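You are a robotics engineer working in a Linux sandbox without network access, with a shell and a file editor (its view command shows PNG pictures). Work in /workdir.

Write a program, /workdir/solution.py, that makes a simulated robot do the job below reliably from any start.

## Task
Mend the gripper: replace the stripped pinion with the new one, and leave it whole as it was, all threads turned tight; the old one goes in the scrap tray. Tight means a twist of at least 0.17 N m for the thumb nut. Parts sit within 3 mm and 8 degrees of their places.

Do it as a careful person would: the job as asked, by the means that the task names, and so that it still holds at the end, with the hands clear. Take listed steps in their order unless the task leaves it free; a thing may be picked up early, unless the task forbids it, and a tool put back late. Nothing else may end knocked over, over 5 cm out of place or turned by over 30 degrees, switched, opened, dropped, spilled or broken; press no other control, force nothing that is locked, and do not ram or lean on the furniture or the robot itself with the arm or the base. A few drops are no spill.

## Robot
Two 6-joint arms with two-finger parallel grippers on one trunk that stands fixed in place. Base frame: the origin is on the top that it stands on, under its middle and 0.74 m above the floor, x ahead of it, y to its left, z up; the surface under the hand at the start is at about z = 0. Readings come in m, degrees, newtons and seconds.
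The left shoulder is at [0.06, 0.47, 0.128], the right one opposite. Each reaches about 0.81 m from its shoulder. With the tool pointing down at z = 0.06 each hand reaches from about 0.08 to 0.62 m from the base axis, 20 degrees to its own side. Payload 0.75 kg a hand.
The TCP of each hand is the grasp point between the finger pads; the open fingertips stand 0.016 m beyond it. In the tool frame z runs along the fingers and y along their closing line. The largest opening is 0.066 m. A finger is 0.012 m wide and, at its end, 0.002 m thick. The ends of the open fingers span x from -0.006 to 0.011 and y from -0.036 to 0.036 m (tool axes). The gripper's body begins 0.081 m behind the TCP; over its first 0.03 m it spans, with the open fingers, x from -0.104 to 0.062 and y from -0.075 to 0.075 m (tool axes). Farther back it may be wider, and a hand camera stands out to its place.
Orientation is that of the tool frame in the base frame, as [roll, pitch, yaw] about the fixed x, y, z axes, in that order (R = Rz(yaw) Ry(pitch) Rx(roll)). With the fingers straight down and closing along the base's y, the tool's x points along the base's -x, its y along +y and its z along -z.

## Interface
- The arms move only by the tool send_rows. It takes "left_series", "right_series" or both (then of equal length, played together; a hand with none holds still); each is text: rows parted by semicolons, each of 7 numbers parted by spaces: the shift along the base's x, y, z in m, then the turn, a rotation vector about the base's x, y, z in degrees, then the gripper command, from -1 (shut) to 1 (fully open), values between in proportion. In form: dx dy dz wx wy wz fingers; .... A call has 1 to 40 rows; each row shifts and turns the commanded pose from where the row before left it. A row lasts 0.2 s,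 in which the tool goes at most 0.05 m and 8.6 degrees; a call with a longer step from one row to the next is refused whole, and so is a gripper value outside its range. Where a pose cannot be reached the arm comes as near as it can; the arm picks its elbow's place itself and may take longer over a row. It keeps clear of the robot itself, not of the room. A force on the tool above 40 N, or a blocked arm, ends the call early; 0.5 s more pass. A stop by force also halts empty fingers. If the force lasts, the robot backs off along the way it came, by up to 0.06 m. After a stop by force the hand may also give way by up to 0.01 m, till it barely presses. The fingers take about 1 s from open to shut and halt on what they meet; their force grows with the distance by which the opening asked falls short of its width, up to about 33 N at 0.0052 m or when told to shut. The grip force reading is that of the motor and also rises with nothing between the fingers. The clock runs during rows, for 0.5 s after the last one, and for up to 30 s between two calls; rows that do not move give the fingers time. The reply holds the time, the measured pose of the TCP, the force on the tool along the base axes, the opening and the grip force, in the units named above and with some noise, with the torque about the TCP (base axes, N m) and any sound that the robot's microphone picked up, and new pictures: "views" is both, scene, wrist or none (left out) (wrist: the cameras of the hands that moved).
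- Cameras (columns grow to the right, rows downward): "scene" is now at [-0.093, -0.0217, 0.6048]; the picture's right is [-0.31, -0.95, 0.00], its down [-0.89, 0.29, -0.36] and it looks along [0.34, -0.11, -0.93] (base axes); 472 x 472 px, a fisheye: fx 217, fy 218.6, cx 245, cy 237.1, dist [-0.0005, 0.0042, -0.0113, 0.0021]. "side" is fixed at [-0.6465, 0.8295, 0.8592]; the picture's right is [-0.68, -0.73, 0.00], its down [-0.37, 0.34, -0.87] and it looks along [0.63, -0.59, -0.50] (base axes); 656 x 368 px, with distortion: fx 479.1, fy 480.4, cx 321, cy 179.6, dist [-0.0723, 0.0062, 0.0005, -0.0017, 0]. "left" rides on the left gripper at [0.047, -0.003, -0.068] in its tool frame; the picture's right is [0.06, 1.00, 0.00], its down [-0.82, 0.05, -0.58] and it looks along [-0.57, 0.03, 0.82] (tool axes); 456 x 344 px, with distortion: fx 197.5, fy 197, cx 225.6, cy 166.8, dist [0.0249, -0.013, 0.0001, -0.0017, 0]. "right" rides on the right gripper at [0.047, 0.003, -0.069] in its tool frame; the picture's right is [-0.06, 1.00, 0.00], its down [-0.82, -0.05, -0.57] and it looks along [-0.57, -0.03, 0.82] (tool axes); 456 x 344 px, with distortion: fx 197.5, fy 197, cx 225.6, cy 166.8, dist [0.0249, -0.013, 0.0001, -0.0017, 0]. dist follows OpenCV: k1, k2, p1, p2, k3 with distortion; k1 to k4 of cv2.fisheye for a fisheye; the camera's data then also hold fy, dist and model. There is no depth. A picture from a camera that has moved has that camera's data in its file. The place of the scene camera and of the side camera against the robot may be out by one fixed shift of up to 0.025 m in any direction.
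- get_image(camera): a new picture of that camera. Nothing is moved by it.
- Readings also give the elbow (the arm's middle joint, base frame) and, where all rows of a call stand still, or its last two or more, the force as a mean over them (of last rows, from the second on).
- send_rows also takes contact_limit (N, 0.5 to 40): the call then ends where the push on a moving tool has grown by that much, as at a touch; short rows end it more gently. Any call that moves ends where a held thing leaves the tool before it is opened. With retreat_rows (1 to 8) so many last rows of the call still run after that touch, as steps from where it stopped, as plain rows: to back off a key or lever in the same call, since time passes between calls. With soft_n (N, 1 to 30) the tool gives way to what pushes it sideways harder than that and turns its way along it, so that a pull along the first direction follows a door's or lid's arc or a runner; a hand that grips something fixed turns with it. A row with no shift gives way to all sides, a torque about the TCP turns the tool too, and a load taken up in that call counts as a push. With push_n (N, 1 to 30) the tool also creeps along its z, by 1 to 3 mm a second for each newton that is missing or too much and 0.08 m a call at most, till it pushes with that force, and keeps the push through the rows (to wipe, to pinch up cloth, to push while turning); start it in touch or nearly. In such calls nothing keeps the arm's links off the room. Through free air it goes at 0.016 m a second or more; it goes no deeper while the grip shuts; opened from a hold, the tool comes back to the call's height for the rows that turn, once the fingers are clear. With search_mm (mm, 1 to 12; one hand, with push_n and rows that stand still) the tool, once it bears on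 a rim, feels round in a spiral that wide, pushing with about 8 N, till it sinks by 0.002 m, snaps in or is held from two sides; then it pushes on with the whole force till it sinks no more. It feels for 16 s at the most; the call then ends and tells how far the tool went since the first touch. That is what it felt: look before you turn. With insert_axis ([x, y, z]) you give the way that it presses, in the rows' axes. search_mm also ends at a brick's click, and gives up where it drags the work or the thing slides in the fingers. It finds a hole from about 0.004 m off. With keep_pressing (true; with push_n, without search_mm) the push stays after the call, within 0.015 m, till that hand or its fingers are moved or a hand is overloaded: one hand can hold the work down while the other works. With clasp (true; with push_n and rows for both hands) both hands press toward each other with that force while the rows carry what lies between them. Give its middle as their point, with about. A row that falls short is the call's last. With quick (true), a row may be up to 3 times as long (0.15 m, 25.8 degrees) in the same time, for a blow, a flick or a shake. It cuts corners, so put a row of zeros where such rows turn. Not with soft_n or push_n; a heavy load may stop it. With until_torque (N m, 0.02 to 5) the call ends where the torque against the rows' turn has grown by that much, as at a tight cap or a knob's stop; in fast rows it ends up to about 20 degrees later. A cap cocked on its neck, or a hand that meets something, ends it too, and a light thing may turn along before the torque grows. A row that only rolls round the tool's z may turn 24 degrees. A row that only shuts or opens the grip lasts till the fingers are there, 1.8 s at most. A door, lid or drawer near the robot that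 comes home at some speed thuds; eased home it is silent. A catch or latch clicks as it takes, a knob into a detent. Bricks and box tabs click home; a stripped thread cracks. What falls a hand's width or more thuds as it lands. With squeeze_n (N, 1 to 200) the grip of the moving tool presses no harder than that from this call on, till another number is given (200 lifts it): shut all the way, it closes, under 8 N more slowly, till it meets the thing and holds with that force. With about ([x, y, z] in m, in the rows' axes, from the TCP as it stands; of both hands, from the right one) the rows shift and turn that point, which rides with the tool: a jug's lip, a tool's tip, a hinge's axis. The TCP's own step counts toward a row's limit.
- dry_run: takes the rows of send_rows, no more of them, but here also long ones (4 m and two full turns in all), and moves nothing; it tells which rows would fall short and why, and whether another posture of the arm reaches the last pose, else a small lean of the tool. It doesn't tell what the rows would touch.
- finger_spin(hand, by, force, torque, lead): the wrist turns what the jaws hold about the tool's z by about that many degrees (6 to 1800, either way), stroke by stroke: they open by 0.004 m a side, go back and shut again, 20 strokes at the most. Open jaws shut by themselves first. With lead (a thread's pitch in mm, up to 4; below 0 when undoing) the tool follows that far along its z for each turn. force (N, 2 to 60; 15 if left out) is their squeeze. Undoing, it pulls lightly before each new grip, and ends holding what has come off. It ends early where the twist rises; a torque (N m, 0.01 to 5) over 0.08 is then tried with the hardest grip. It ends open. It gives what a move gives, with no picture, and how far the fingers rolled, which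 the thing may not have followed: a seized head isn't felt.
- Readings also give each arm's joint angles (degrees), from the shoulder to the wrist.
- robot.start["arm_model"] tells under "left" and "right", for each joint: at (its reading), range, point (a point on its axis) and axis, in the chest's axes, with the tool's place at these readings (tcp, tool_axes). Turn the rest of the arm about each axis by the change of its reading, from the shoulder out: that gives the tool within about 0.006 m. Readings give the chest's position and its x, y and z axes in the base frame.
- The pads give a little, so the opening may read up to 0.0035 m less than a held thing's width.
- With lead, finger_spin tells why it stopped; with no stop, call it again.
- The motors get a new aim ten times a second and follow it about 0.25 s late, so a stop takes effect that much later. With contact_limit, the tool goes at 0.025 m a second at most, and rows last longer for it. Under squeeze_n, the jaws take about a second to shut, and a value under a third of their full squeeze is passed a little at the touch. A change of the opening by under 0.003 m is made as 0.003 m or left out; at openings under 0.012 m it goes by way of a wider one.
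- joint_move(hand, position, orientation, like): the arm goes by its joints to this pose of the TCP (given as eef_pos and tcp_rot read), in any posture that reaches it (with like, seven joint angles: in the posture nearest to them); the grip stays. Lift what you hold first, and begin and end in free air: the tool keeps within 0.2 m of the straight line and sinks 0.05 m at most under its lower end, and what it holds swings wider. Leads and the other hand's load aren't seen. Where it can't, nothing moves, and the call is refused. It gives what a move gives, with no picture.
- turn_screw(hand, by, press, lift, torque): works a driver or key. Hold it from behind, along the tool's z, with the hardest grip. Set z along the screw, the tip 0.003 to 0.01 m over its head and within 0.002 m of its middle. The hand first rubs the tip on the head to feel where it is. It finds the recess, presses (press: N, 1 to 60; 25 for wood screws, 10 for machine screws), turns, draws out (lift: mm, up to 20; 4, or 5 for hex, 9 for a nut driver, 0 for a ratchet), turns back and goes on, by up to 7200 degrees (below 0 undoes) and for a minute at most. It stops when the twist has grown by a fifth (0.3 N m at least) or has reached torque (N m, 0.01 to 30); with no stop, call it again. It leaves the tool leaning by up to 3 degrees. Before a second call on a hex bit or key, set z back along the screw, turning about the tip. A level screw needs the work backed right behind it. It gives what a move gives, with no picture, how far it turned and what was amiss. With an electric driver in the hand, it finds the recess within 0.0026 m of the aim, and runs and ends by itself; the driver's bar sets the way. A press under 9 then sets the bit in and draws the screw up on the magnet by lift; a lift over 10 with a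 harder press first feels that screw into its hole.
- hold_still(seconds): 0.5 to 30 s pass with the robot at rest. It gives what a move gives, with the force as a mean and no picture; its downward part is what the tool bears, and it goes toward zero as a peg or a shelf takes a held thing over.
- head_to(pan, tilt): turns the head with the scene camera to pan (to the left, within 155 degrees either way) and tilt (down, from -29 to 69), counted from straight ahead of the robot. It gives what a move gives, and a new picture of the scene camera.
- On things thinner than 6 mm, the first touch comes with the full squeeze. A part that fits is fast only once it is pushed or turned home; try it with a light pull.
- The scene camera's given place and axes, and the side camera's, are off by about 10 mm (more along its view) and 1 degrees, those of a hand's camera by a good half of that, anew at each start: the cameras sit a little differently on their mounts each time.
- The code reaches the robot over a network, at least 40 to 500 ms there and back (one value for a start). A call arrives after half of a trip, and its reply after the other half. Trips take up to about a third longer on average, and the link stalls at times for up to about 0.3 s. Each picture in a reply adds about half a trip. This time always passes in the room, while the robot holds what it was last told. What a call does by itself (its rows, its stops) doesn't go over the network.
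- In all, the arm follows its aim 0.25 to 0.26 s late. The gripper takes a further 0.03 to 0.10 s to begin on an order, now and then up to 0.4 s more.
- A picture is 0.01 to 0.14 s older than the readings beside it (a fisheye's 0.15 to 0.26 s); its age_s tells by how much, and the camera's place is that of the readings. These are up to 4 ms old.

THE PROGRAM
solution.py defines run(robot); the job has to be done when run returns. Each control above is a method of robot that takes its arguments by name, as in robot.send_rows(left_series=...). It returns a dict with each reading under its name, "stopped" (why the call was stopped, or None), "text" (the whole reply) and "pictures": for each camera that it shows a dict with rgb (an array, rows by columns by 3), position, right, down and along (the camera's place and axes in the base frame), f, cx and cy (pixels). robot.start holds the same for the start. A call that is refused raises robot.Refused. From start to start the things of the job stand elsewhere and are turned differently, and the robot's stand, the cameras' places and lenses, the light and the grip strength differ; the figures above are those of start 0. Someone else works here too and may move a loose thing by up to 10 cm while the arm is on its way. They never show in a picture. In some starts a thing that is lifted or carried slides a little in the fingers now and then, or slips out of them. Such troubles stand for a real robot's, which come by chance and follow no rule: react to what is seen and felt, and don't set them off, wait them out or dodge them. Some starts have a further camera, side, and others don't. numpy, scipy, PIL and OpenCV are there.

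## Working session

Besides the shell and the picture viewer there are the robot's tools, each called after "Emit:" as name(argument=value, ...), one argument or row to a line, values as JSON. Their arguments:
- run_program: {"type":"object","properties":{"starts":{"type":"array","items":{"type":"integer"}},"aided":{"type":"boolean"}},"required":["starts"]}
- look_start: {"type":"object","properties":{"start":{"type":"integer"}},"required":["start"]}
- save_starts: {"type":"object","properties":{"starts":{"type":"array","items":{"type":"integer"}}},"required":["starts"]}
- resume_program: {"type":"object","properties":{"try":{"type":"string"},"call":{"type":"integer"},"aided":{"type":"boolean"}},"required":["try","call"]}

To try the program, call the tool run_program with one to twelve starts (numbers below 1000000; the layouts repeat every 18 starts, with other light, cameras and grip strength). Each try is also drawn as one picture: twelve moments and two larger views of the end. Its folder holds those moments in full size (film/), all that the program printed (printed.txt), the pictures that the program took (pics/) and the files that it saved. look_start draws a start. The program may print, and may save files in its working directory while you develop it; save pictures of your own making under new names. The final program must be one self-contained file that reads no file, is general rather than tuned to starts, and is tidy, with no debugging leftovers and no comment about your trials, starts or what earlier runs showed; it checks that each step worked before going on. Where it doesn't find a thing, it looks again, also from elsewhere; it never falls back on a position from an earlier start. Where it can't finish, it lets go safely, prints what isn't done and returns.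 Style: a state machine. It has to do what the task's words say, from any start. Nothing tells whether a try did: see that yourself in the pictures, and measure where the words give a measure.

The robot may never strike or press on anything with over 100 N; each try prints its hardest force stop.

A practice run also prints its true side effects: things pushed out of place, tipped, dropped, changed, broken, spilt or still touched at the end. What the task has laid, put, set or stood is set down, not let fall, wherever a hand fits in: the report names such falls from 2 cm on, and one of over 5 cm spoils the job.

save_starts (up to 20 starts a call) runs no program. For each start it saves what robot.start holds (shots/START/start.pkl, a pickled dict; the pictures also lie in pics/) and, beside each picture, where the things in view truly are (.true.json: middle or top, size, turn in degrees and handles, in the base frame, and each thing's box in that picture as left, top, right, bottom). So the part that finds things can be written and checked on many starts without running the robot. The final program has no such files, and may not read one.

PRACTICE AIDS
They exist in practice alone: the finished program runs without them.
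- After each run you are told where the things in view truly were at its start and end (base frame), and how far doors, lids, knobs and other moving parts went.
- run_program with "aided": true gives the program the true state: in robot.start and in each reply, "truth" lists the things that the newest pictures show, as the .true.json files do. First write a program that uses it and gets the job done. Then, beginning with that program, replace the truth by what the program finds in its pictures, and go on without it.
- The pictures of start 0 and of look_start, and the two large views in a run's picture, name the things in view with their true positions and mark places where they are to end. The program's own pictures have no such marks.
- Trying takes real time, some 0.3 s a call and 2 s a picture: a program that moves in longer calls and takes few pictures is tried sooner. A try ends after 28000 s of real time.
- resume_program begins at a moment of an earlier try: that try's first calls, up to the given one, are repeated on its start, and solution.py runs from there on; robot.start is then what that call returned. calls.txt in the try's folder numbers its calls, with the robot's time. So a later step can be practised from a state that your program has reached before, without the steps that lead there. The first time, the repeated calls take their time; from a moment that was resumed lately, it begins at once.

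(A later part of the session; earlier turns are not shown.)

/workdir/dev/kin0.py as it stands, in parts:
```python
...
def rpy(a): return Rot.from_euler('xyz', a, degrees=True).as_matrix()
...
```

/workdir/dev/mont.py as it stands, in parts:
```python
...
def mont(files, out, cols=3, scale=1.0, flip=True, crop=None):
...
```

View /tmp/m.png

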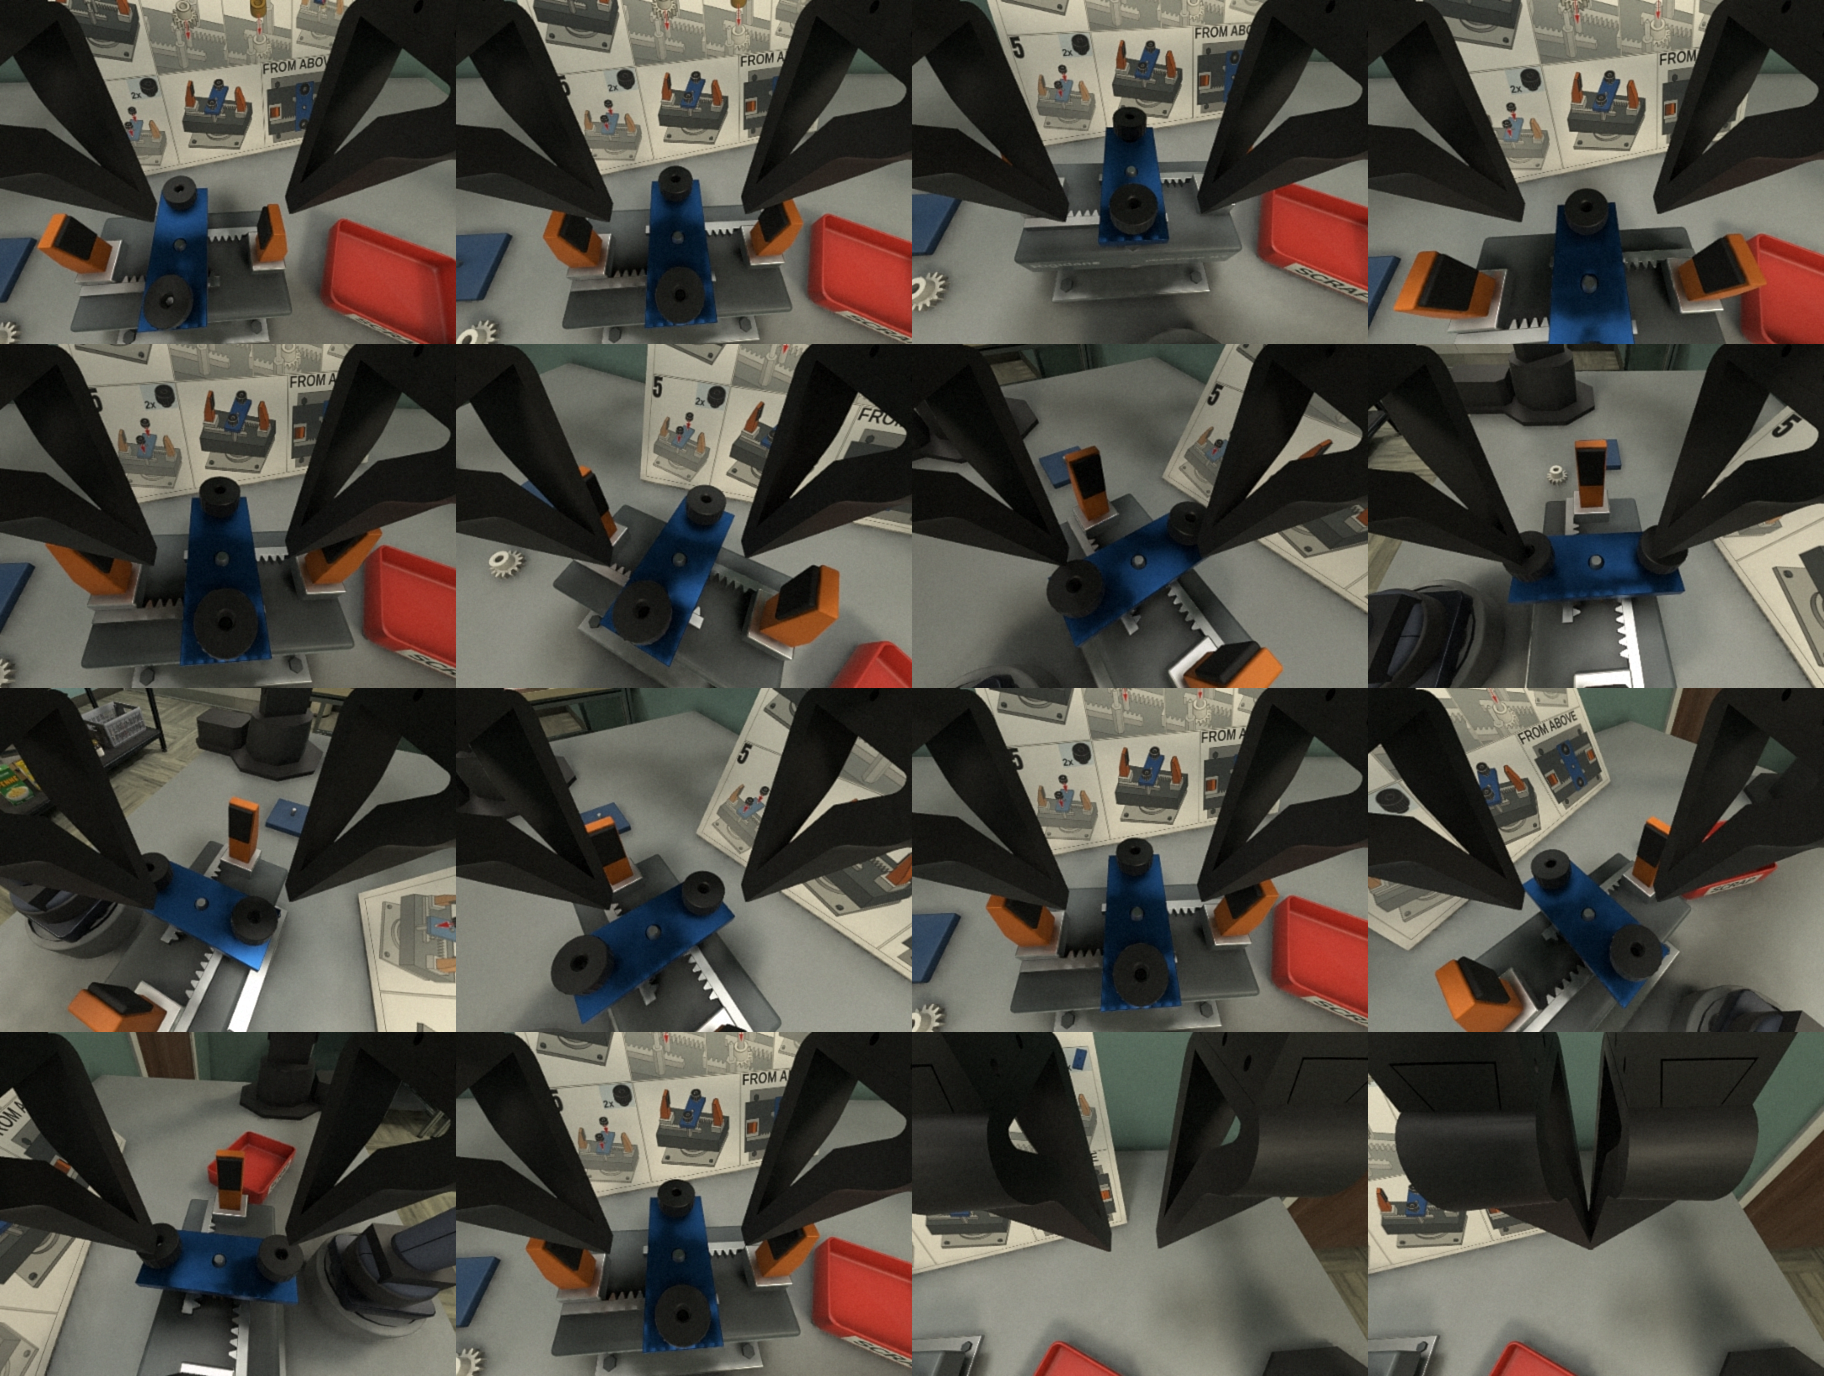

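```bash
cd /workdir; cat > /tmp/a.py <<'EOF'
import json, numpy as np, cv2
from scipy.optimize import least_squares
from scipy.spatial.transform import Rotation as Rot
np.set_printoptions(precision=1, suppress=True)
d='/workdir/runs/002_start0/pics/'
off={'034':(0,0),'039':(900,0),'025':(0,870),'046':(900,870)}
obs={
'034':dict(nutN=(465,275),nutF=(748,261),hole=(608,323),pNR=(430,389),pFR=(798,369),pNRb=(432,405),pFRb=(795,385),
  jLo_N=(560,68),jLo_F=(626,66),jLi_N=(560,82),jLi_F=(628,80),jLb_N=(575,250),jLb_F=(627,247),padLb_N=(572,184),padLb_F=(622,182),
  sLi_N=(556,255),sLi_F=(640,250),sLo_N=(558,218),sLo_F=(640,215),
  jRi_N=(570,432),jRi_F=(684,426),jRo_N=(570,468),jRo_F=(686,460),jRb_N=(586,640),jRb_F=(675,636),sRo_N=(565,650),sRo_F=(697,645),hRN=(460,680),hRF=(803,660),rackF_e=(726,641),rackN_e=(537,470),bRF=(806,670),bRN=(447,695)),
'039':dict(nutN=(1420,298),nutF=(1588,290),pNR=(1391,361),pFR=(1627,346),pNRb=(1391,375),pFRb=(1626,360),jRo_N=(1478,272),jRo_F=(1539,269),jRb_N=(1489,466),jRb_F=(1547,463),sRo_N=(1474,474),sRo_F=(1567,468),sRob_N=(1476,514),sRob_F=(1568,510),hRN=(1392,520),hRF=(1657,508),hRNb=(1395,605),hRFb=(1653,592),bRF=(1695,645),rackF_e=(1591,485),jLo_N=(1481,240),jLo_F=(1518,239),boltRF=(1656,614),boltRN=(1398,631)),
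'025':dict(nutN=(178,1617),hole=(293,1432),pNR=(345,1705),pNRb=(360,1705),pFR=(415,1248),pFRb=(423,1268),pNL=(106,1722),jRi_F=(567,1284),jRo_F=(605,1281),jRo_N=(612,1382),jRi_N=(568,1386),jRb_N=(660,1488),jRbi_N=(578,1492),sRo_N=(671,1512),sRi_N=(560,1517),hRN=(692,1668),hRF=(655,1328),sLi_F=(137,1422),sLi_N=(78,1550),jLb_F=(100,1440),jLb_N=(62,1522),rackN_e=(452,1572),boltRN=(602,1700),hLF=(115,1357)),
'046':dict(nutN=(1718,1196),pNR=(1620,1238),jRi_N=(1555,1324),jRo_N=(1524,1337),jRo_F=(1573,1425),jRi_F=(1603,1410),jRb_F=(1508,1545),jRb_N=(1477,1465),sRo_F=(1507,1577),sRo_N=(1460,1462),sRi_F=(1607,1525),hRN=(1425,1390),hRF=(1552,1727),rackF_e=(1528,1615),boltRF=(1615,1720),bRF=(1578,1720),rackN_e=(1615,1375))}
known=dict(nutN=(-36,0,134),nutF=(36,0,134),hole=(0,0,114))
names=sorted({k for o in obs.values() for k in o}-set(known))
cnt={n:sum(n in o for o in obs.values()) for n in names}; names=[n for n in names if cnt[n]>1]
cams={k:json.load(open(d+k+'_right.json')) for k in obs}
def proj(c,x,P):
    R=np.array([c['right'],c['down'],c['along']]).T; R=Rot.from_rotvec(x[:3],degrees=True).as_matrix()@R
    p=np.array(c['position'])*1000-[140,-70,0]+x[3:]
    Q=(np.array(P,float)-p)@R
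    return cv2.projectPoints(Q.reshape(-1,3),np.zeros(3),np.zeros(3),np.array([[c['f'],0,c['cx']],[0,c['fy'],c['cy']],[0,0,1]]),np.array(c['dist'],float))[0].reshape(-1,2)
def res(x):
    r=[]; P=dict(known); P.update({n:x[24+3*i:27+3*i] for i,n in enumerate(names)})
    for i,k in enumerate(obs):
        ns=[n for n in obs[k] if n in P]
        uv=np.array([obs[k][n] for n in ns],float)-off[k]; uv=np.array([455,343])-((uv+.5)/3-.5+[30,40])
        r.append((proj(cams[k],x[6*i:6*i+6],[P[n] for n in ns])-uv).ravel())
        r.append(x[6*i:6*i+6]/50)
    r.append([P['pNR'][2]-114,P['pFR'][2]-114,P['hRN'][2]-P['hRF'][2],P['hRN'][1]-P['hRF'][1],P['jRo_N'][0]-P['jLo_N'][0],P['jRo_N'][2]-P['jLo_N'][2]])
    return np.concatenate(r)
x=np.r_[np.zeros(24),np.tile([0,0,90.],len(names))]
s=least_squares(res,x,loss='soft_l1'); print(np.std(s.fun)); print(s.x[:24].reshape(4,6))
for i,n in enumerate(names): print(n,cnt[n],s.x[24+3*i:27+3*i])
EOF
python3 /tmp/a.py
```

```text
1.2278399928421084
[[-2.   0.5  0.5 -5.1  4.8  7.3]
 [-0.1 -0.5  0.7 -4.7 -0.7  6.4]
 [-0.7  0.4  0.7 -0.9  3.6  5.2]
 [-0.8 -0.6  0.6 -5.8 -1.4  7.3]]
bRF 3 [ 61.8 -78.4  12.4]
boltRF 2 [ 55.3 -63.7  14.4]
boltRN 2 [-49.3 -64.2  13.1]
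hRF 4 [ 46.  -84.2  75. ]
hRN 4 [-43.6 -84.1  75.2]
jLb_F 2 [11.4 62.9 86.1]
jLb_N 2 [-8.3 64.6 84.5]
jLo_F 2 [  9.2  61.3 152. ]
jLo_N 2 [ -9.5  60.4 152.7]
jRb_F 3 [ 10.6 -79.5  91.5]
jRb_N 4 [ -9.6 -79.4  91.9]
jRi_F 3 [  9.1 -59.8 153.5]
jRi_N 3 [ -9.7 -59.5 152.6]
jRo_F 4 [  9.3 -66.  153.3]
jRo_N 4 [ -9.5 -66.2 152.8]
pFR 3 [ 49.2 -19.3 113.9]
pFRb 3 [ 49.2 -19.7 106.9]
pNR 4 [-47.7 -19.9 113.6]
pNRb 3 [-48.1 -20.7 107.4]
rackF_e 3 [ 24.8 -80.1  82.7]
rackN_e 3 [-22.9 -29.1  81.2]
sLi_F 2 [14.  51.3 92.3]
sLi_N 2 [-15.9  53.1  91.1]
sRo_F 3 [ 16.4 -82.   90.4]
sRo_N 4 [-14.2 -81.8  89.9]
```

```bash
cd /workdir; cat > /tmp/a.py <<'EOF'
import sys; sys.path.insert(0,'/workdir/dev')
from mont import *
import pickle
L=pickle.load(open('/workdir/runs/003_start13/log.pkl','rb'))
F=[r['pictures'][s]['rgb'][...,::-1] for t,s,r in L if t=='finger' and s=='left']
g=lambda im:(255*(im/255.)**0.55).astype(np.uint8)
mont([g(F[i]) for i in (0,1,2,4)],'/tmp/m.png',2,2.0)
EOF
python3 /tmp/a.py
```

```text
(no output)
```

View /tmp/m.png

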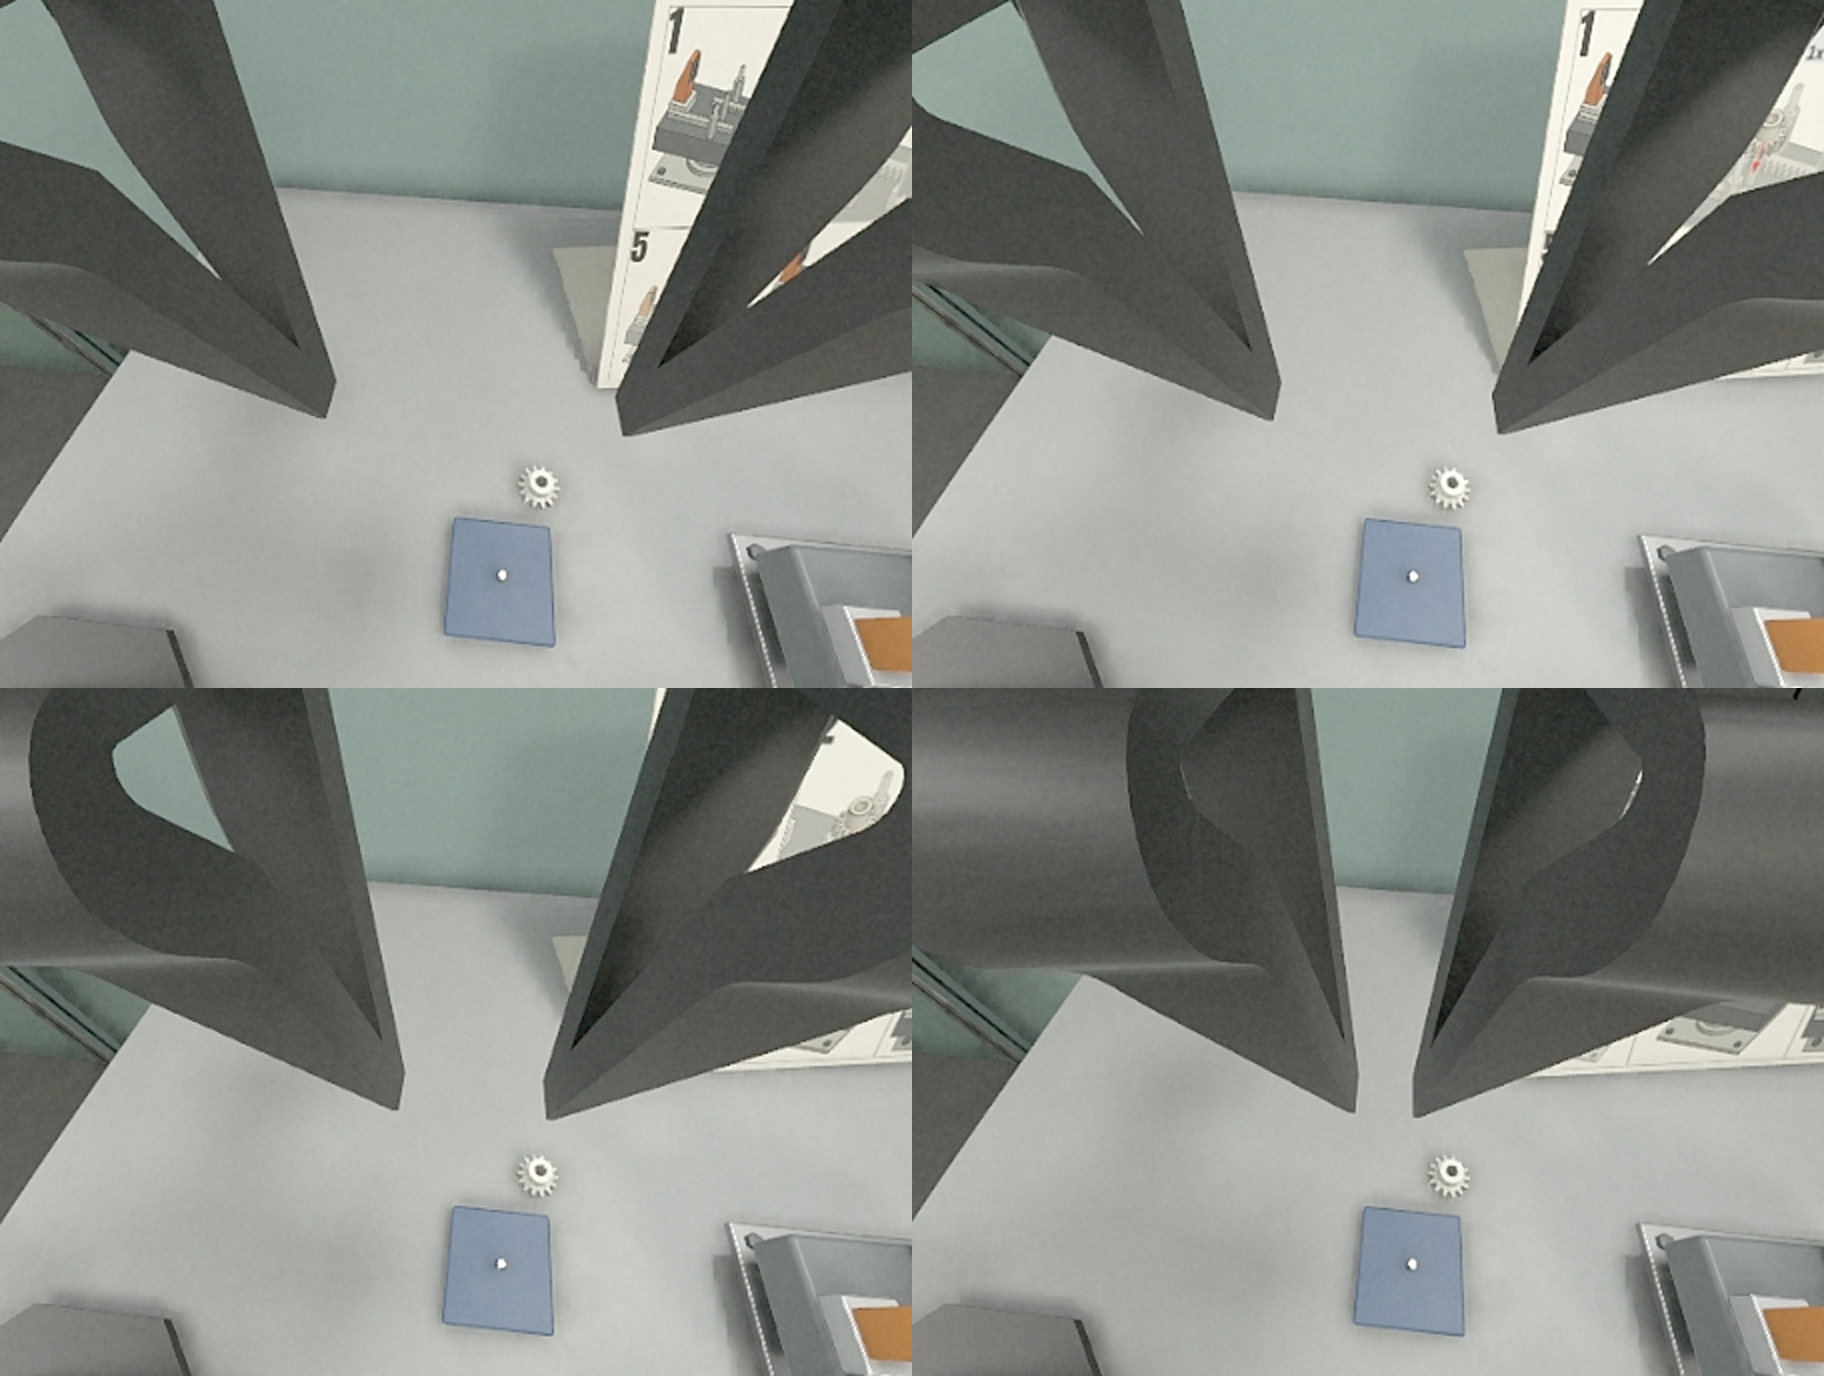

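```bash
cd /workdir; cat > dev/vis.py <<'EOF'
import cv2
import numpy as np
from scipy.spatial import ConvexHull
from scipy.spatial.transform import Rotation

X, Y, Z = np.eye(3)


# ---------------------------------------------------------------- geometry

def rot(vector):
    return Rotation.from_rotvec(vector, degrees=True).as_matrix()


def turn_of(matrix):
    return Rotation.from_matrix(matrix[:3, :3]).as_rotvec(degrees=True)


def pose(place=(0, 0, 0), axes=None):
    matrix = np.eye(4)
    matrix[:3, 3] = place
    if axes is not None:
        matrix[:3, :3] = axes
    return matrix


def inv(matrix):
    return pose(-matrix[:3, :3].T @ matrix[:3, 3], matrix[:3, :3].T)


def apply(matrix, points):
    return np.asarray(points, float) @ matrix[:3, :3].T + matrix[:3, 3]


def unit(vectors):
    return vectors / np.maximum(np.linalg.norm(vectors, axis=-1, keepdims=True), 1e-9)


def circle(x, y, z, radius, count, phase=0.0):
    angles = np.radians(phase) + np.arange(count) * 2 * np.pi / count
    return np.c_[x + radius * np.cos(angles), y + radius * np.sin(angles), np.full(count, z)]


def rectangle(x0, x1, y0, y1, z):
    return np.array([(x0, y0, z), (x1, y0, z), (x1, y1, z), (x0, y1, z)], float)


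class Shape:
    """Edge samples, to be matched in pictures, and convex solids, which hide things."""

    def __init__(self, step=1.3):
        self.step = step
        self.rows = np.zeros((0, 8))      # point, tangent, radius of a round flank, weight
        self.solids = []

    def line(self, a, b, radius=0.0, weight=1.0):
        a, b = np.array(a, float), np.array(b, float)
        count = max(1, int(np.linalg.norm(b - a) / self.step))
        points = a + np.outer((np.arange(count) + 0.5) / count, b - a)
        rest = np.tile([*unit(b - a), radius, weight], (count, 1))
        self.rows = np.vstack([self.rows, np.c_[points, rest]])

    def loop(self, corners, weight=1.0):
        for a, b in zip(corners, np.roll(corners, -1, axis=0)):
            self.line(a, b, weight=weight)

    def ring(self, x, y, z, radius, weight=1.0):
        points = circle(x, y, z, radius, max(12, int(2 * np.pi * radius / self.step)))
        tangents = unit(np.cross(Z, points - (x, y, z)))
        self.rows = np.vstack([self.rows, np.c_[points, tangents, np.tile([0, weight], (len(points), 1))]])

    def rod(self, a, b, radius, weight=1.0):
        self.line(a, b, radius, weight)
        self.line(a, b, -radius, weight)

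    def solid(self, *point_sets):
        planes = ConvexHull(np.vstack(point_sets)).equations
        self.solids.append(planes[np.unique(planes.round(4), axis=0, return_index=True)[1]])

    def prism(self, lower, upper, weight=1.0):
        self.solid(lower, upper)
        self.loop(lower, weight)
        self.loop(upper, weight)
        for a, b in zip(lower, upper):
            self.line(a, b, weight=weight)

    def box(self, x0, x1, y0, y1, z0, z1, weight=1.0):
        self.prism(rectangle(x0, x1, y0, y1, z0), rectangle(x0, x1, y0, y1, z1), weight)

    def cylinder(self, x, y, z0, z1, radius, weight=1.0):
        self.solid(circle(x, y, z0, radius, 18), circle(x, y, z1, radius, 18))
        self.ring(x, y, z0, radius, weight)
        self.ring(x, y, z1, radius, weight)
        self.rod((x, y, z0), (x, y, z1), radius, weight)

    def add(self, other, where=np.eye(4)):
        rows = other.rows.copy()
        rows[:, :3] = apply(where, rows[:, :3])
        rows[:, 3:6] = rows[:, 3:6] @ where[:3, :3].T
        self.rows = np.vstack([self.rows, rows])
        self.solids += [planes @ inv(where) for planes in other.solids]
        return self

    def contour(self, in_camera):
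        """The edge samples and their tangents in the camera's frame."""
        points = apply(in_camera, self.rows[:, :3])
        tangents = self.rows[:, 3:6] @ in_camera[:3, :3].T
        radius = self.rows[:, 6:7]
        across = points - tangents * np.sum(points * tangents, axis=1, keepdims=True)
        sine = np.minimum(abs(radius) / np.maximum(np.linalg.norm(across, axis=1, keepdims=True), 1e-6), 1)
        side = unit(np.cross(tangents, points))
        return points + radius * np.sqrt(1 - sine ** 2) * side - abs(radius) * sine * unit(across), tangents

    def hides(self, in_camera, points, margin):
        """Which points of the camera's frame lie behind the solids, grown by margin."""
        if not self.solids or not len(points):
            return np.zeros(len(points), bool)
        planes = np.vstack(self.solids) @ inv(in_camera)
        starts = np.cumsum([0] + [len(s) for s in self.solids[:-1]])
        slope = (points @ planes[:, :3].T).astype(np.float32)
        slope[slope == 0] = 1e-9
        cut = (margin - planes[:, 3]).astype(np.float32) / slope
        enter = np.maximum.reduceat(np.where(slope < 0, cut, 0), starts, axis=1)
        leave = np.minimum.reduceat(np.where(slope > 0, cut, 1), starts, axis=1)
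        return (enter < leave).any(axis=1)


# ---------------------------------------------------------------- pictures

class View:
    """One picture with its lens."""

    def __init__(self, picture):
        self.rgb = np.ascontiguousarray(picture["rgb"])
        self.size = np.array(self.rgb.shape[1::-1])
        self.focal = np.array([picture["f"], picture.get("fy", picture["f"])])
        self.centre = np.array([picture["cx"], picture["cy"]])
        self.dist = np.array(picture.get("dist", np.zeros(5)), float)
        self.fisheye = picture.get("model") == "fisheye"
        self.given = pose(1000 * np.array(picture["position"]), Rotation.from_matrix(
            np.array([picture["right"], picture["down"], picture["along"]]).T).as_matrix())
        self.smooth = cv2.GaussianBlur(self.rgb.astype(np.float32), (0, 0), 0.7)

    def project(self, points):
        points = np.atleast_2d(points)
        flat = points[:, :2] / np.maximum(points[:, 2:], 1e-3)
        square = np.sum(flat ** 2, axis=1, keepdims=True)
        if self.fisheye:
            angle = np.arctan(np.sqrt(square))
            bent = angle * (1 + sum(k * angle ** (2 * i + 2) for i, k in enumerate(self.dist)))
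            return self.centre + self.focal * unit(flat) * bent
        k1, k2, p1, p2, k3 = self.dist
        square = np.minimum(square, 3.0)
        x, y = flat[:, :1], flat[:, 1:]
        skew = np.c_[2 * p1 * x * y + p2 * (square + 2 * x * x), p1 * (square + 2 * y * y) + 2 * p2 * x * y]
        return self.centre + self.focal * (flat * (1 + square * (k1 + square * (k2 + square * k3))) + skew)

    def rays(self, pixels):
        pixels = np.array(pixels, float).reshape(-1, 1, 2)
        lens = np.array([[self.focal[0], 0, self.centre[0]], [0, self.focal[1], self.centre[1]], [0, 0, 1]])
        undistort = cv2.fisheye.undistortPoints if self.fisheye else cv2.undistortPoints
        flat = undistort(pixels, lens, self.dist).reshape(-1, 2)
        return unit(np.c_[flat, np.ones(len(flat))])

    def inside(self, pixels, border=3):
        return np.all((pixels >= border) & (pixels < self.size - border), axis=-1)

    def colours(self, pixels):
        pixels = np.atleast_2d(pixels).astype(np.float32)
        grid = pixels if pixels.ndim == 3 else pixels[:, None]
        found = cv2.remap(self.smooth, grid, None, cv2.INTER_LINEAR, borderMode=cv2.BORDER_REPLICATE)
        return found.reshape(*pixels.shape[:-1], 3)

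    def edges(self, pixels, normals, reach):
        """Along each normal: the offset and the clarity (0 to 1) of every edge within reach."""
        offsets = np.arange(-reach - 1.5, reach + 1.6, 0.5)
        line = pixels[:, None] + offsets[None, :, None] * normals[:, None]
        along = (normals[:, ::-1] * (1, -1))[:, None]
        profile = sum(self.colours(line + k * along) for k in (-1, 0, 1)) / 3
        slope = np.linalg.norm(profile[:, 2:] - profile[:, :-2], axis=2)
        twist = np.linalg.norm(self.colours(line + along) - self.colours(line - along), axis=2)[:, 2:-2] / 2
        left, middle, right = slope[:, :-2], slope[:, 1:-1], slope[:, 2:]
        peak = (middle > left) & (middle >= right)
        shift = 0.25 * (left - right) / np.minimum(left - 2 * middle + right, -1e-6)
        floor = 4.0 + 0.05 * profile[:, 2:-2].mean(axis=2)
        clarity = middle ** 2 / (middle ** 2 + floor ** 2 + 4 * twist ** 2)
        return offsets[2:-2] + np.clip(shift, -0.5, 0.5), np.where(peak, clarity, 0) ** 2


def outline(view, shape, in_camera, keep=slice(None)):
    """The shape's edge samples: in the camera's frame, as pixels, and their normals in the picture."""
    points, tangents = (part[keep] for part in shape.contour(in_camera))
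    pixels = view.project(points)
    along = unit(view.project(points + 0.05 * tangents) - pixels)
    return points, pixels, along[:, ::-1] * (1, -1)


def visible(view, shape, in_camera, screens):
    points, tangents = shape.contour(in_camera)
    keep = np.flatnonzero((points[:, 2] > 15) & view.inside(view.project(points)) & (shape.rows[:, 7] > 0)
                          & (abs(np.sum(unit(points) * tangents, axis=1)) < 0.985))
    for screen, where, margin in [*screens, (shape, in_camera, -0.15)]:
        keep = keep[~screen.hides(where, points[keep], margin)]
    return keep


class Fit:
    def __init__(self, in_camera, support=0.0, count=0, spread=np.full(6, 99.0)):
        self.pose = in_camera     # the shape in the camera's frame
        self.support = support    # the share of its visible edges that the picture confirms
        self.count = count        # how many edge samples are confirmed
        self.spread = spread      # standard error of the turn and of the shift


def fit_shape(view, shape, guess, frame, sigma, screens=(), reaches=(5, 3, 2, 1.5, 1.5), start=None):
    """Move the shape from its guess till its edges lie on those of the picture.

    sigma says how far the guess may be out: three turns about, and three shifts along, the axes of frame.
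    """
    weights = 1 / np.array(sigma, float) ** 2
    now = guess if start is None else start
    result = Fit(now)
    for reach in reaches:
        keep = visible(view, shape, now, screens)
        if len(keep) < 8:
            return Fit(now)
        points, pixels, normals = outline(view, shape, now, keep)
        offsets, clarity = view.edges(pixels, normals, reach)
        local = apply(inv(frame), points)
        moves = [np.radians(np.cross(axis, local)) for axis in (X, Y, Z)] + [X, Y, Z]
        jacobian = np.stack([np.sum((view.project(points + 0.01 * move @ frame[:3, :3].T) - pixels) * normals, axis=1)
                             for move in moves], axis=1) / 0.01
        gone = inv(frame) @ now @ inv(guess) @ frame
        gone = np.r_[turn_of(gone), gone[:3, 3]]
        step = np.zeros(6)
        rows = np.arange(len(keep))
        for width in reach * np.array([0.6, 0.45, 0.35, 0.3]):
            misses = offsets - (jacobian @ step)[:, None]
            scores = clarity / (1 + (misses / width) ** 2) ** 2
            best = scores.argmax(axis=1)
            trust = scores[rows, best] * shape.rows[keep, 7] / max(width, 0.6) ** 2
            normal = jacobian.T @ (jacobian * trust[:, None]) + np.diag(weights)
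            step = step + np.linalg.solve(normal, jacobian.T @ (trust * misses[rows, best]) - weights * (gone + step))
        now = frame @ pose(step[3:], rot(step[:3])) @ inv(frame) @ now
        good = (abs(misses[rows, best]) < 0.8) & (clarity[rows, best] > 0.15)
        result = Fit(now, good.mean(), int(good.sum()), np.sqrt(np.diag(np.linalg.inv(normal))))
    return result
EOF
cat > dev/models0.py <<'EOF'
from vis import *
P0=dict(hx=45,hy=85,ht=74,hb=44,hr=3, bx=60,by=72,bt=8, sx=15,sy0=54,sy1=82,sz0=74,st=90,
 jx=9,jy=60,jyt=66,jyb=80,jt=152,jk=110,px=8,py=57,pz0=120,pz1=150,
 rt=82,rb=22.5,ry0=-30,ry1=80,rtip=12,rroot=16.5,rph=0,tw=0.8,rw=0.7,
 plx=49,ply=20,plb=106,plh=4.5, nr=12,nz=122,nn=7,nh=3.3, so=6.5,sht=116,shr=2.5,
 boltx=52,bolty=62,boltr=6,boltz=13)
def plate(p):
    s=Shape(); s.box(-p['plx'],p['plx'],-p['ply'],p['ply'],p['plb'],114); s.ring(0,0,114,p['plh']); return s
def nut(p,x):
    s=Shape(); s.cylinder(x,0,p['nz'],134,p['nr']); s.cylinder(x,0,114,p['nz'],p['nn']); s.ring(x,0,134,p['nh']); return s
def half(p):
    s=Shape()
    s.box(-p['sx'],p['sx'],p['sy0'],p['sy1'],p['sz0'],p['st'])
    prof=[(p['jy'],p['st']),(p['jyb'],p['st']),(p['jyb'],p['jk']),(p['jyt'],p['jt']),(p['jy'],p['jt'])]
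    s.prism(np.array([(-p['jx'],y,z) for y,z in prof]),np.array([(p['jx'],y,z) for y,z in prof]))
    s.box(-p['px'],p['px'],p['py'],p['jy'],p['pz0'],p['pz1'])
    s.solid(rectangle(-p['rb'],-p['rroot'],p['ry0'],p['ry1'],74),rectangle(-p['rb'],-p['rroot'],p['ry0'],p['ry1'],p['rt']))
    for z in (p['ht'],p['rt']):
        s.line((-p['rb'],p['ry0'],z),(-p['rb'],p['ry1'],z))
    for y in (p['ry0'],p['ry1']): s.line((-p['rb'],y,p['rt']),(-p['rroot'],y,p['rt']))
    pit=2*np.pi
    for k in range(-4,8):
        y=p['rph']+k*pit
        for sg in (-1,1):
            s.line((-p['rtip'],y+sg*p['tw'],p['rt']),(-p['rroot'],y+sg*(pit/2-p['rw']),p['rt']))
    s.prism(circle(36,0,p['ht'],p['so'],6,p.get('sph',30)),circle(36,0,106,p['so'],6,p.get('sph',30)))
    return s
def frame(p):
    s=Shape(1.9); r=p['hr']; a,b=p['hx']-r,p['hy']-r
    core=[rectangle(-a,a,-b,b,z) for z in (p['hb']+r,p['ht']-r)]
    dirs=unit(np.array([(i,j,k) for i in (-1,0,1) for j in (-1,0,1) for k in (-1,0,1) if (i,j,k)!=(0,0,0)],float))
    s.solid(*[c+r*dirs for c in np.vstack(core)])
    for c in core:
        for u,v in zip(c,np.roll(c,1,0)): s.rod(u,v,r)
    for u,v in zip(*core): s.rod(u,v,r)
    s.box(-p['bx'],p['bx'],-p['by'],p['by'],0,p['bt'])
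    return s
def whole(p):
    s=frame(p).add(half(p)).add(half(p),pose(axes=rot(180*Z)))
    s.add(plate(p)).add(nut(p,36)).add(nut(p,-36))
    return s
F0=dict(xa=-4,xa2=-22,ya=0,ya2=0,xb=4,yb=1.5,xo=15,yo=25,zt=16)
def finger(p):
    s=Shape(0.9)
    s.line((p['xa'],p['ya'],p['zt']),(p['xa2'],p['ya2'],-45))
    s.line((p['xa'],p['ya'],p['zt']),(p['xb'],p['ya'],p['zt']),weight=3)
    s.line((p['xb'],p['yb'],p['zt']),(p['xo'],p['yo'],-20))
    return s
def fingers(p,gap):
    s=Shape(); f=finger(p)
    for sg in (1,-1): s.add(f,pose((0,sg*gap/2,0),np.diag([1,sg,1.])))
    return s
def draw(view,items,sc=3,gamma=0.7,flip=True):
    im=(255*(view.rgb[...,::-1]/255.)**gamma).astype(np.uint8)
    im=cv2.resize(im,None,fx=sc,fy=sc,interpolation=cv2.INTER_CUBIC)
    for shape,T,screens,*col in items:
        keep=visible(view,shape,T,screens)
        if not len(keep): continue
        _,px,nm=outline(view,shape,T,keep)
        off,cl=view.edges(px,nm,1.0)
        ok=((abs(off)<0.8)&(cl>0.15)).any(1)
        for q,o in zip(px,ok):
            cv2.circle(im,tuple(np.round(((q+.5)*sc-.5)*16).astype(int)),16 if sc>2 else 10,(col[0] if col else (0,255,0)) if o else (255,0,255),-1,cv2.LINE_AA,4)
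    return im[::-1,::-1].copy() if flip else im
EOF
cat > /tmp/f.py <<'EOF'
import sys; sys.path.insert(0,'/workdir/dev')
from models0 import *
from kin0 import rpy
from mont import mont
import pickle
from scipy.optimize import least_squares
np.set_printoptions(precision=2,suppress=True,linewidth=200)
# hand-picked corners for a first finger model
L=pickle.load(open('/workdir/runs/003_start13/log.pkl','rb'))
F=[r for t,s,r in L if t=='finger' and s=='left']
pts={0:((0,0),dict(A=[(335,380),(616,398)],B=[(325,418),(624,436)],far=[(212,0),(795,0)],out=[(0,302),(912,372)])),
1:((912,0),dict(A=[(1281,383),(1493,396)],B=[(1273,420),(1499,434)],far=[(1180,0),(1642,0)],out=[(930,290),(1720,375)])),
2:((0,688),dict(A=[(404,1074),(544,1081)],B=[(398,1110),(549,1120)],far=[(331,688),(664,688)],out=[(75,966),(912,1015)])),
4:((912,688),dict(A=[(1358,1076),(1413,1078)],B=[(1355,1113),(1416,1117)],far=[(1310,688),(1504,688)],out=[(1085,975),(1765,1003)]))}
V={k:View(F[k]['pictures']['left']) for k in pts}
rd=F[0]['reading']; tool=pose(1000*np.array(rd['left_eef_pos']),rpy(rd['left_tcp_rot'])); mount=inv(tool)@V[0].given; print(mount)
def res(x):
    M=mount@pose(x[3:6],rot(x[:3])); xa,xa2,xb,yb,xo,yo=x[6:]; r=list(x[:3]/1)+list(x[3:6]/5)+[(xa+xb)/1]
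    for k,(off,o) in pts.items():
        g=F[k]['reading']['left_finger_gap']*500
        for i,sg in enumerate((1,-1)):
            ray={n:M[:3,:3]@V[k].rays(np.array([455,343])-((np.array(v[i])-off+.5)/2-.5))[0] for n,v in o.items()}
            P=lambda x,y,z:unit(np.array([x,sg*(g+y),z])-M[:3,3])
            r+=list(200*(ray['A']-P(xa,0,16)))+list(200*(ray['B']-P(xb,yb/2,16)))
            r.append(200*ray['far']@unit(np.cross(P(xa,0,16),P(xa2,0,-45))))
            r.append(200*ray['out']@unit(np.cross(P(xb,yb,16),P(xo,yo,-20))))
    return np.array(r)
s=least_squares(res,np.r_[np.zeros(6),-4,-22,4,1.5,15,25]); print(s.x,s.fun.std())
EOF
python3 /tmp/f.py
```

```text
[[  0.06  -0.82  -0.57  47.63]
 [  1.     0.05   0.03  -1.93]
 [ -0.    -0.58   0.82 -69.16]
 [  0.     0.     0.     1.  ]]
[ -0.13   0.55  -0.32   1.39   2.25   6.3   -4.75 -12.54   4.85   0.39  10.78  21.2 ] 2.581803412885371
```

```bash
cd /workdir; cat >> /tmp/f.py <<'EOF'
def res(x):
    M=mount@pose(x[3:6],rot(x[:3])); xa,xa2,xb,yb,xo,yo,ya,ya2=x[6:]; r=list(x[:3]/1)+list(x[3:6]/5)+[(xa+xb)/1,yb-ya-1]
    for k,(off,o) in pts.items():
        g=F[k]['reading']['left_finger_gap']*500
        for i,sg in enumerate((1,-1)):
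            ray={n:M[:3,:3]@V[k].rays(np.array([455,343])-((np.array(v[i])-off+.5)/2-.5))[0] for n,v in o.items()}
            P=lambda x,y,z:unit(np.array([x,sg*(g+y),z])-M[:3,3])
            r+=list(200*(ray['A']-P(xa,ya,16)))+list(200*(ray['B']-P(xb,(ya+yb)/2,16)))
            r.append(200*ray['far']@unit(np.cross(P(xa,ya,16),P(xa2,ya2,-45))))
            r.append(200*ray['out']@unit(np.cross(P(xb,yb,16),P(xo,yo,-20))))
    return np.array(r)
s=least_squares(res,np.r_[np.zeros(6),-4,-22,4,1.5,15,25,0,0]); print(s.x,s.fun.std()); print(s.fun[8:].reshape(-1,8))
EOF
python3 /tmp/f.py
```

```text
[[  0.06  -0.82  -0.57  47.63]
 [  1.     0.05   0.03  -1.93]
 [ -0.    -0.58   0.82 -69.16]
 [  0.     0.     0.     1.  ]]
[ -0.13   0.55  -0.32   1.39   2.25   6.3   -4.75 -12.54   4.85   0.39  10.78  21.2 ] 2.581803412885371
[ -0.13   0.35  -0.25   1.72   2.35   5.62  -4.79 -27.34   4.89   0.57  10.99  20.88   0.2    6.23] 0.6441011896273245
[[-0.55  0.59 -0.56 -0.03 -0.02 -0.   -1.02 -0.48]
 [ 0.34  0.    0.2   0.02  0.09  0.05 -0.17  0.02]
 [-0.17  0.12 -0.14 -0.1  -0.46  0.09 -0.77 -1.16]
 [ 0.34 -0.01  0.19  0.17 -0.04  0.06 -0.94 -1.2 ]
 [ 0.3   0.21  0.13 -0.13 -0.28 -0.    0.46  1.8 ]
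 [-0.05  0.11 -0.01  0.36 -0.6   0.04 -1.12  0.44]
 [ 0.15 -0.03  0.09  0.03 -0.75  0.07 -0.87  2.27]
 [-0.31  0.38 -0.15  0.23 -0.75  0.04  0.08  2.73]]
```

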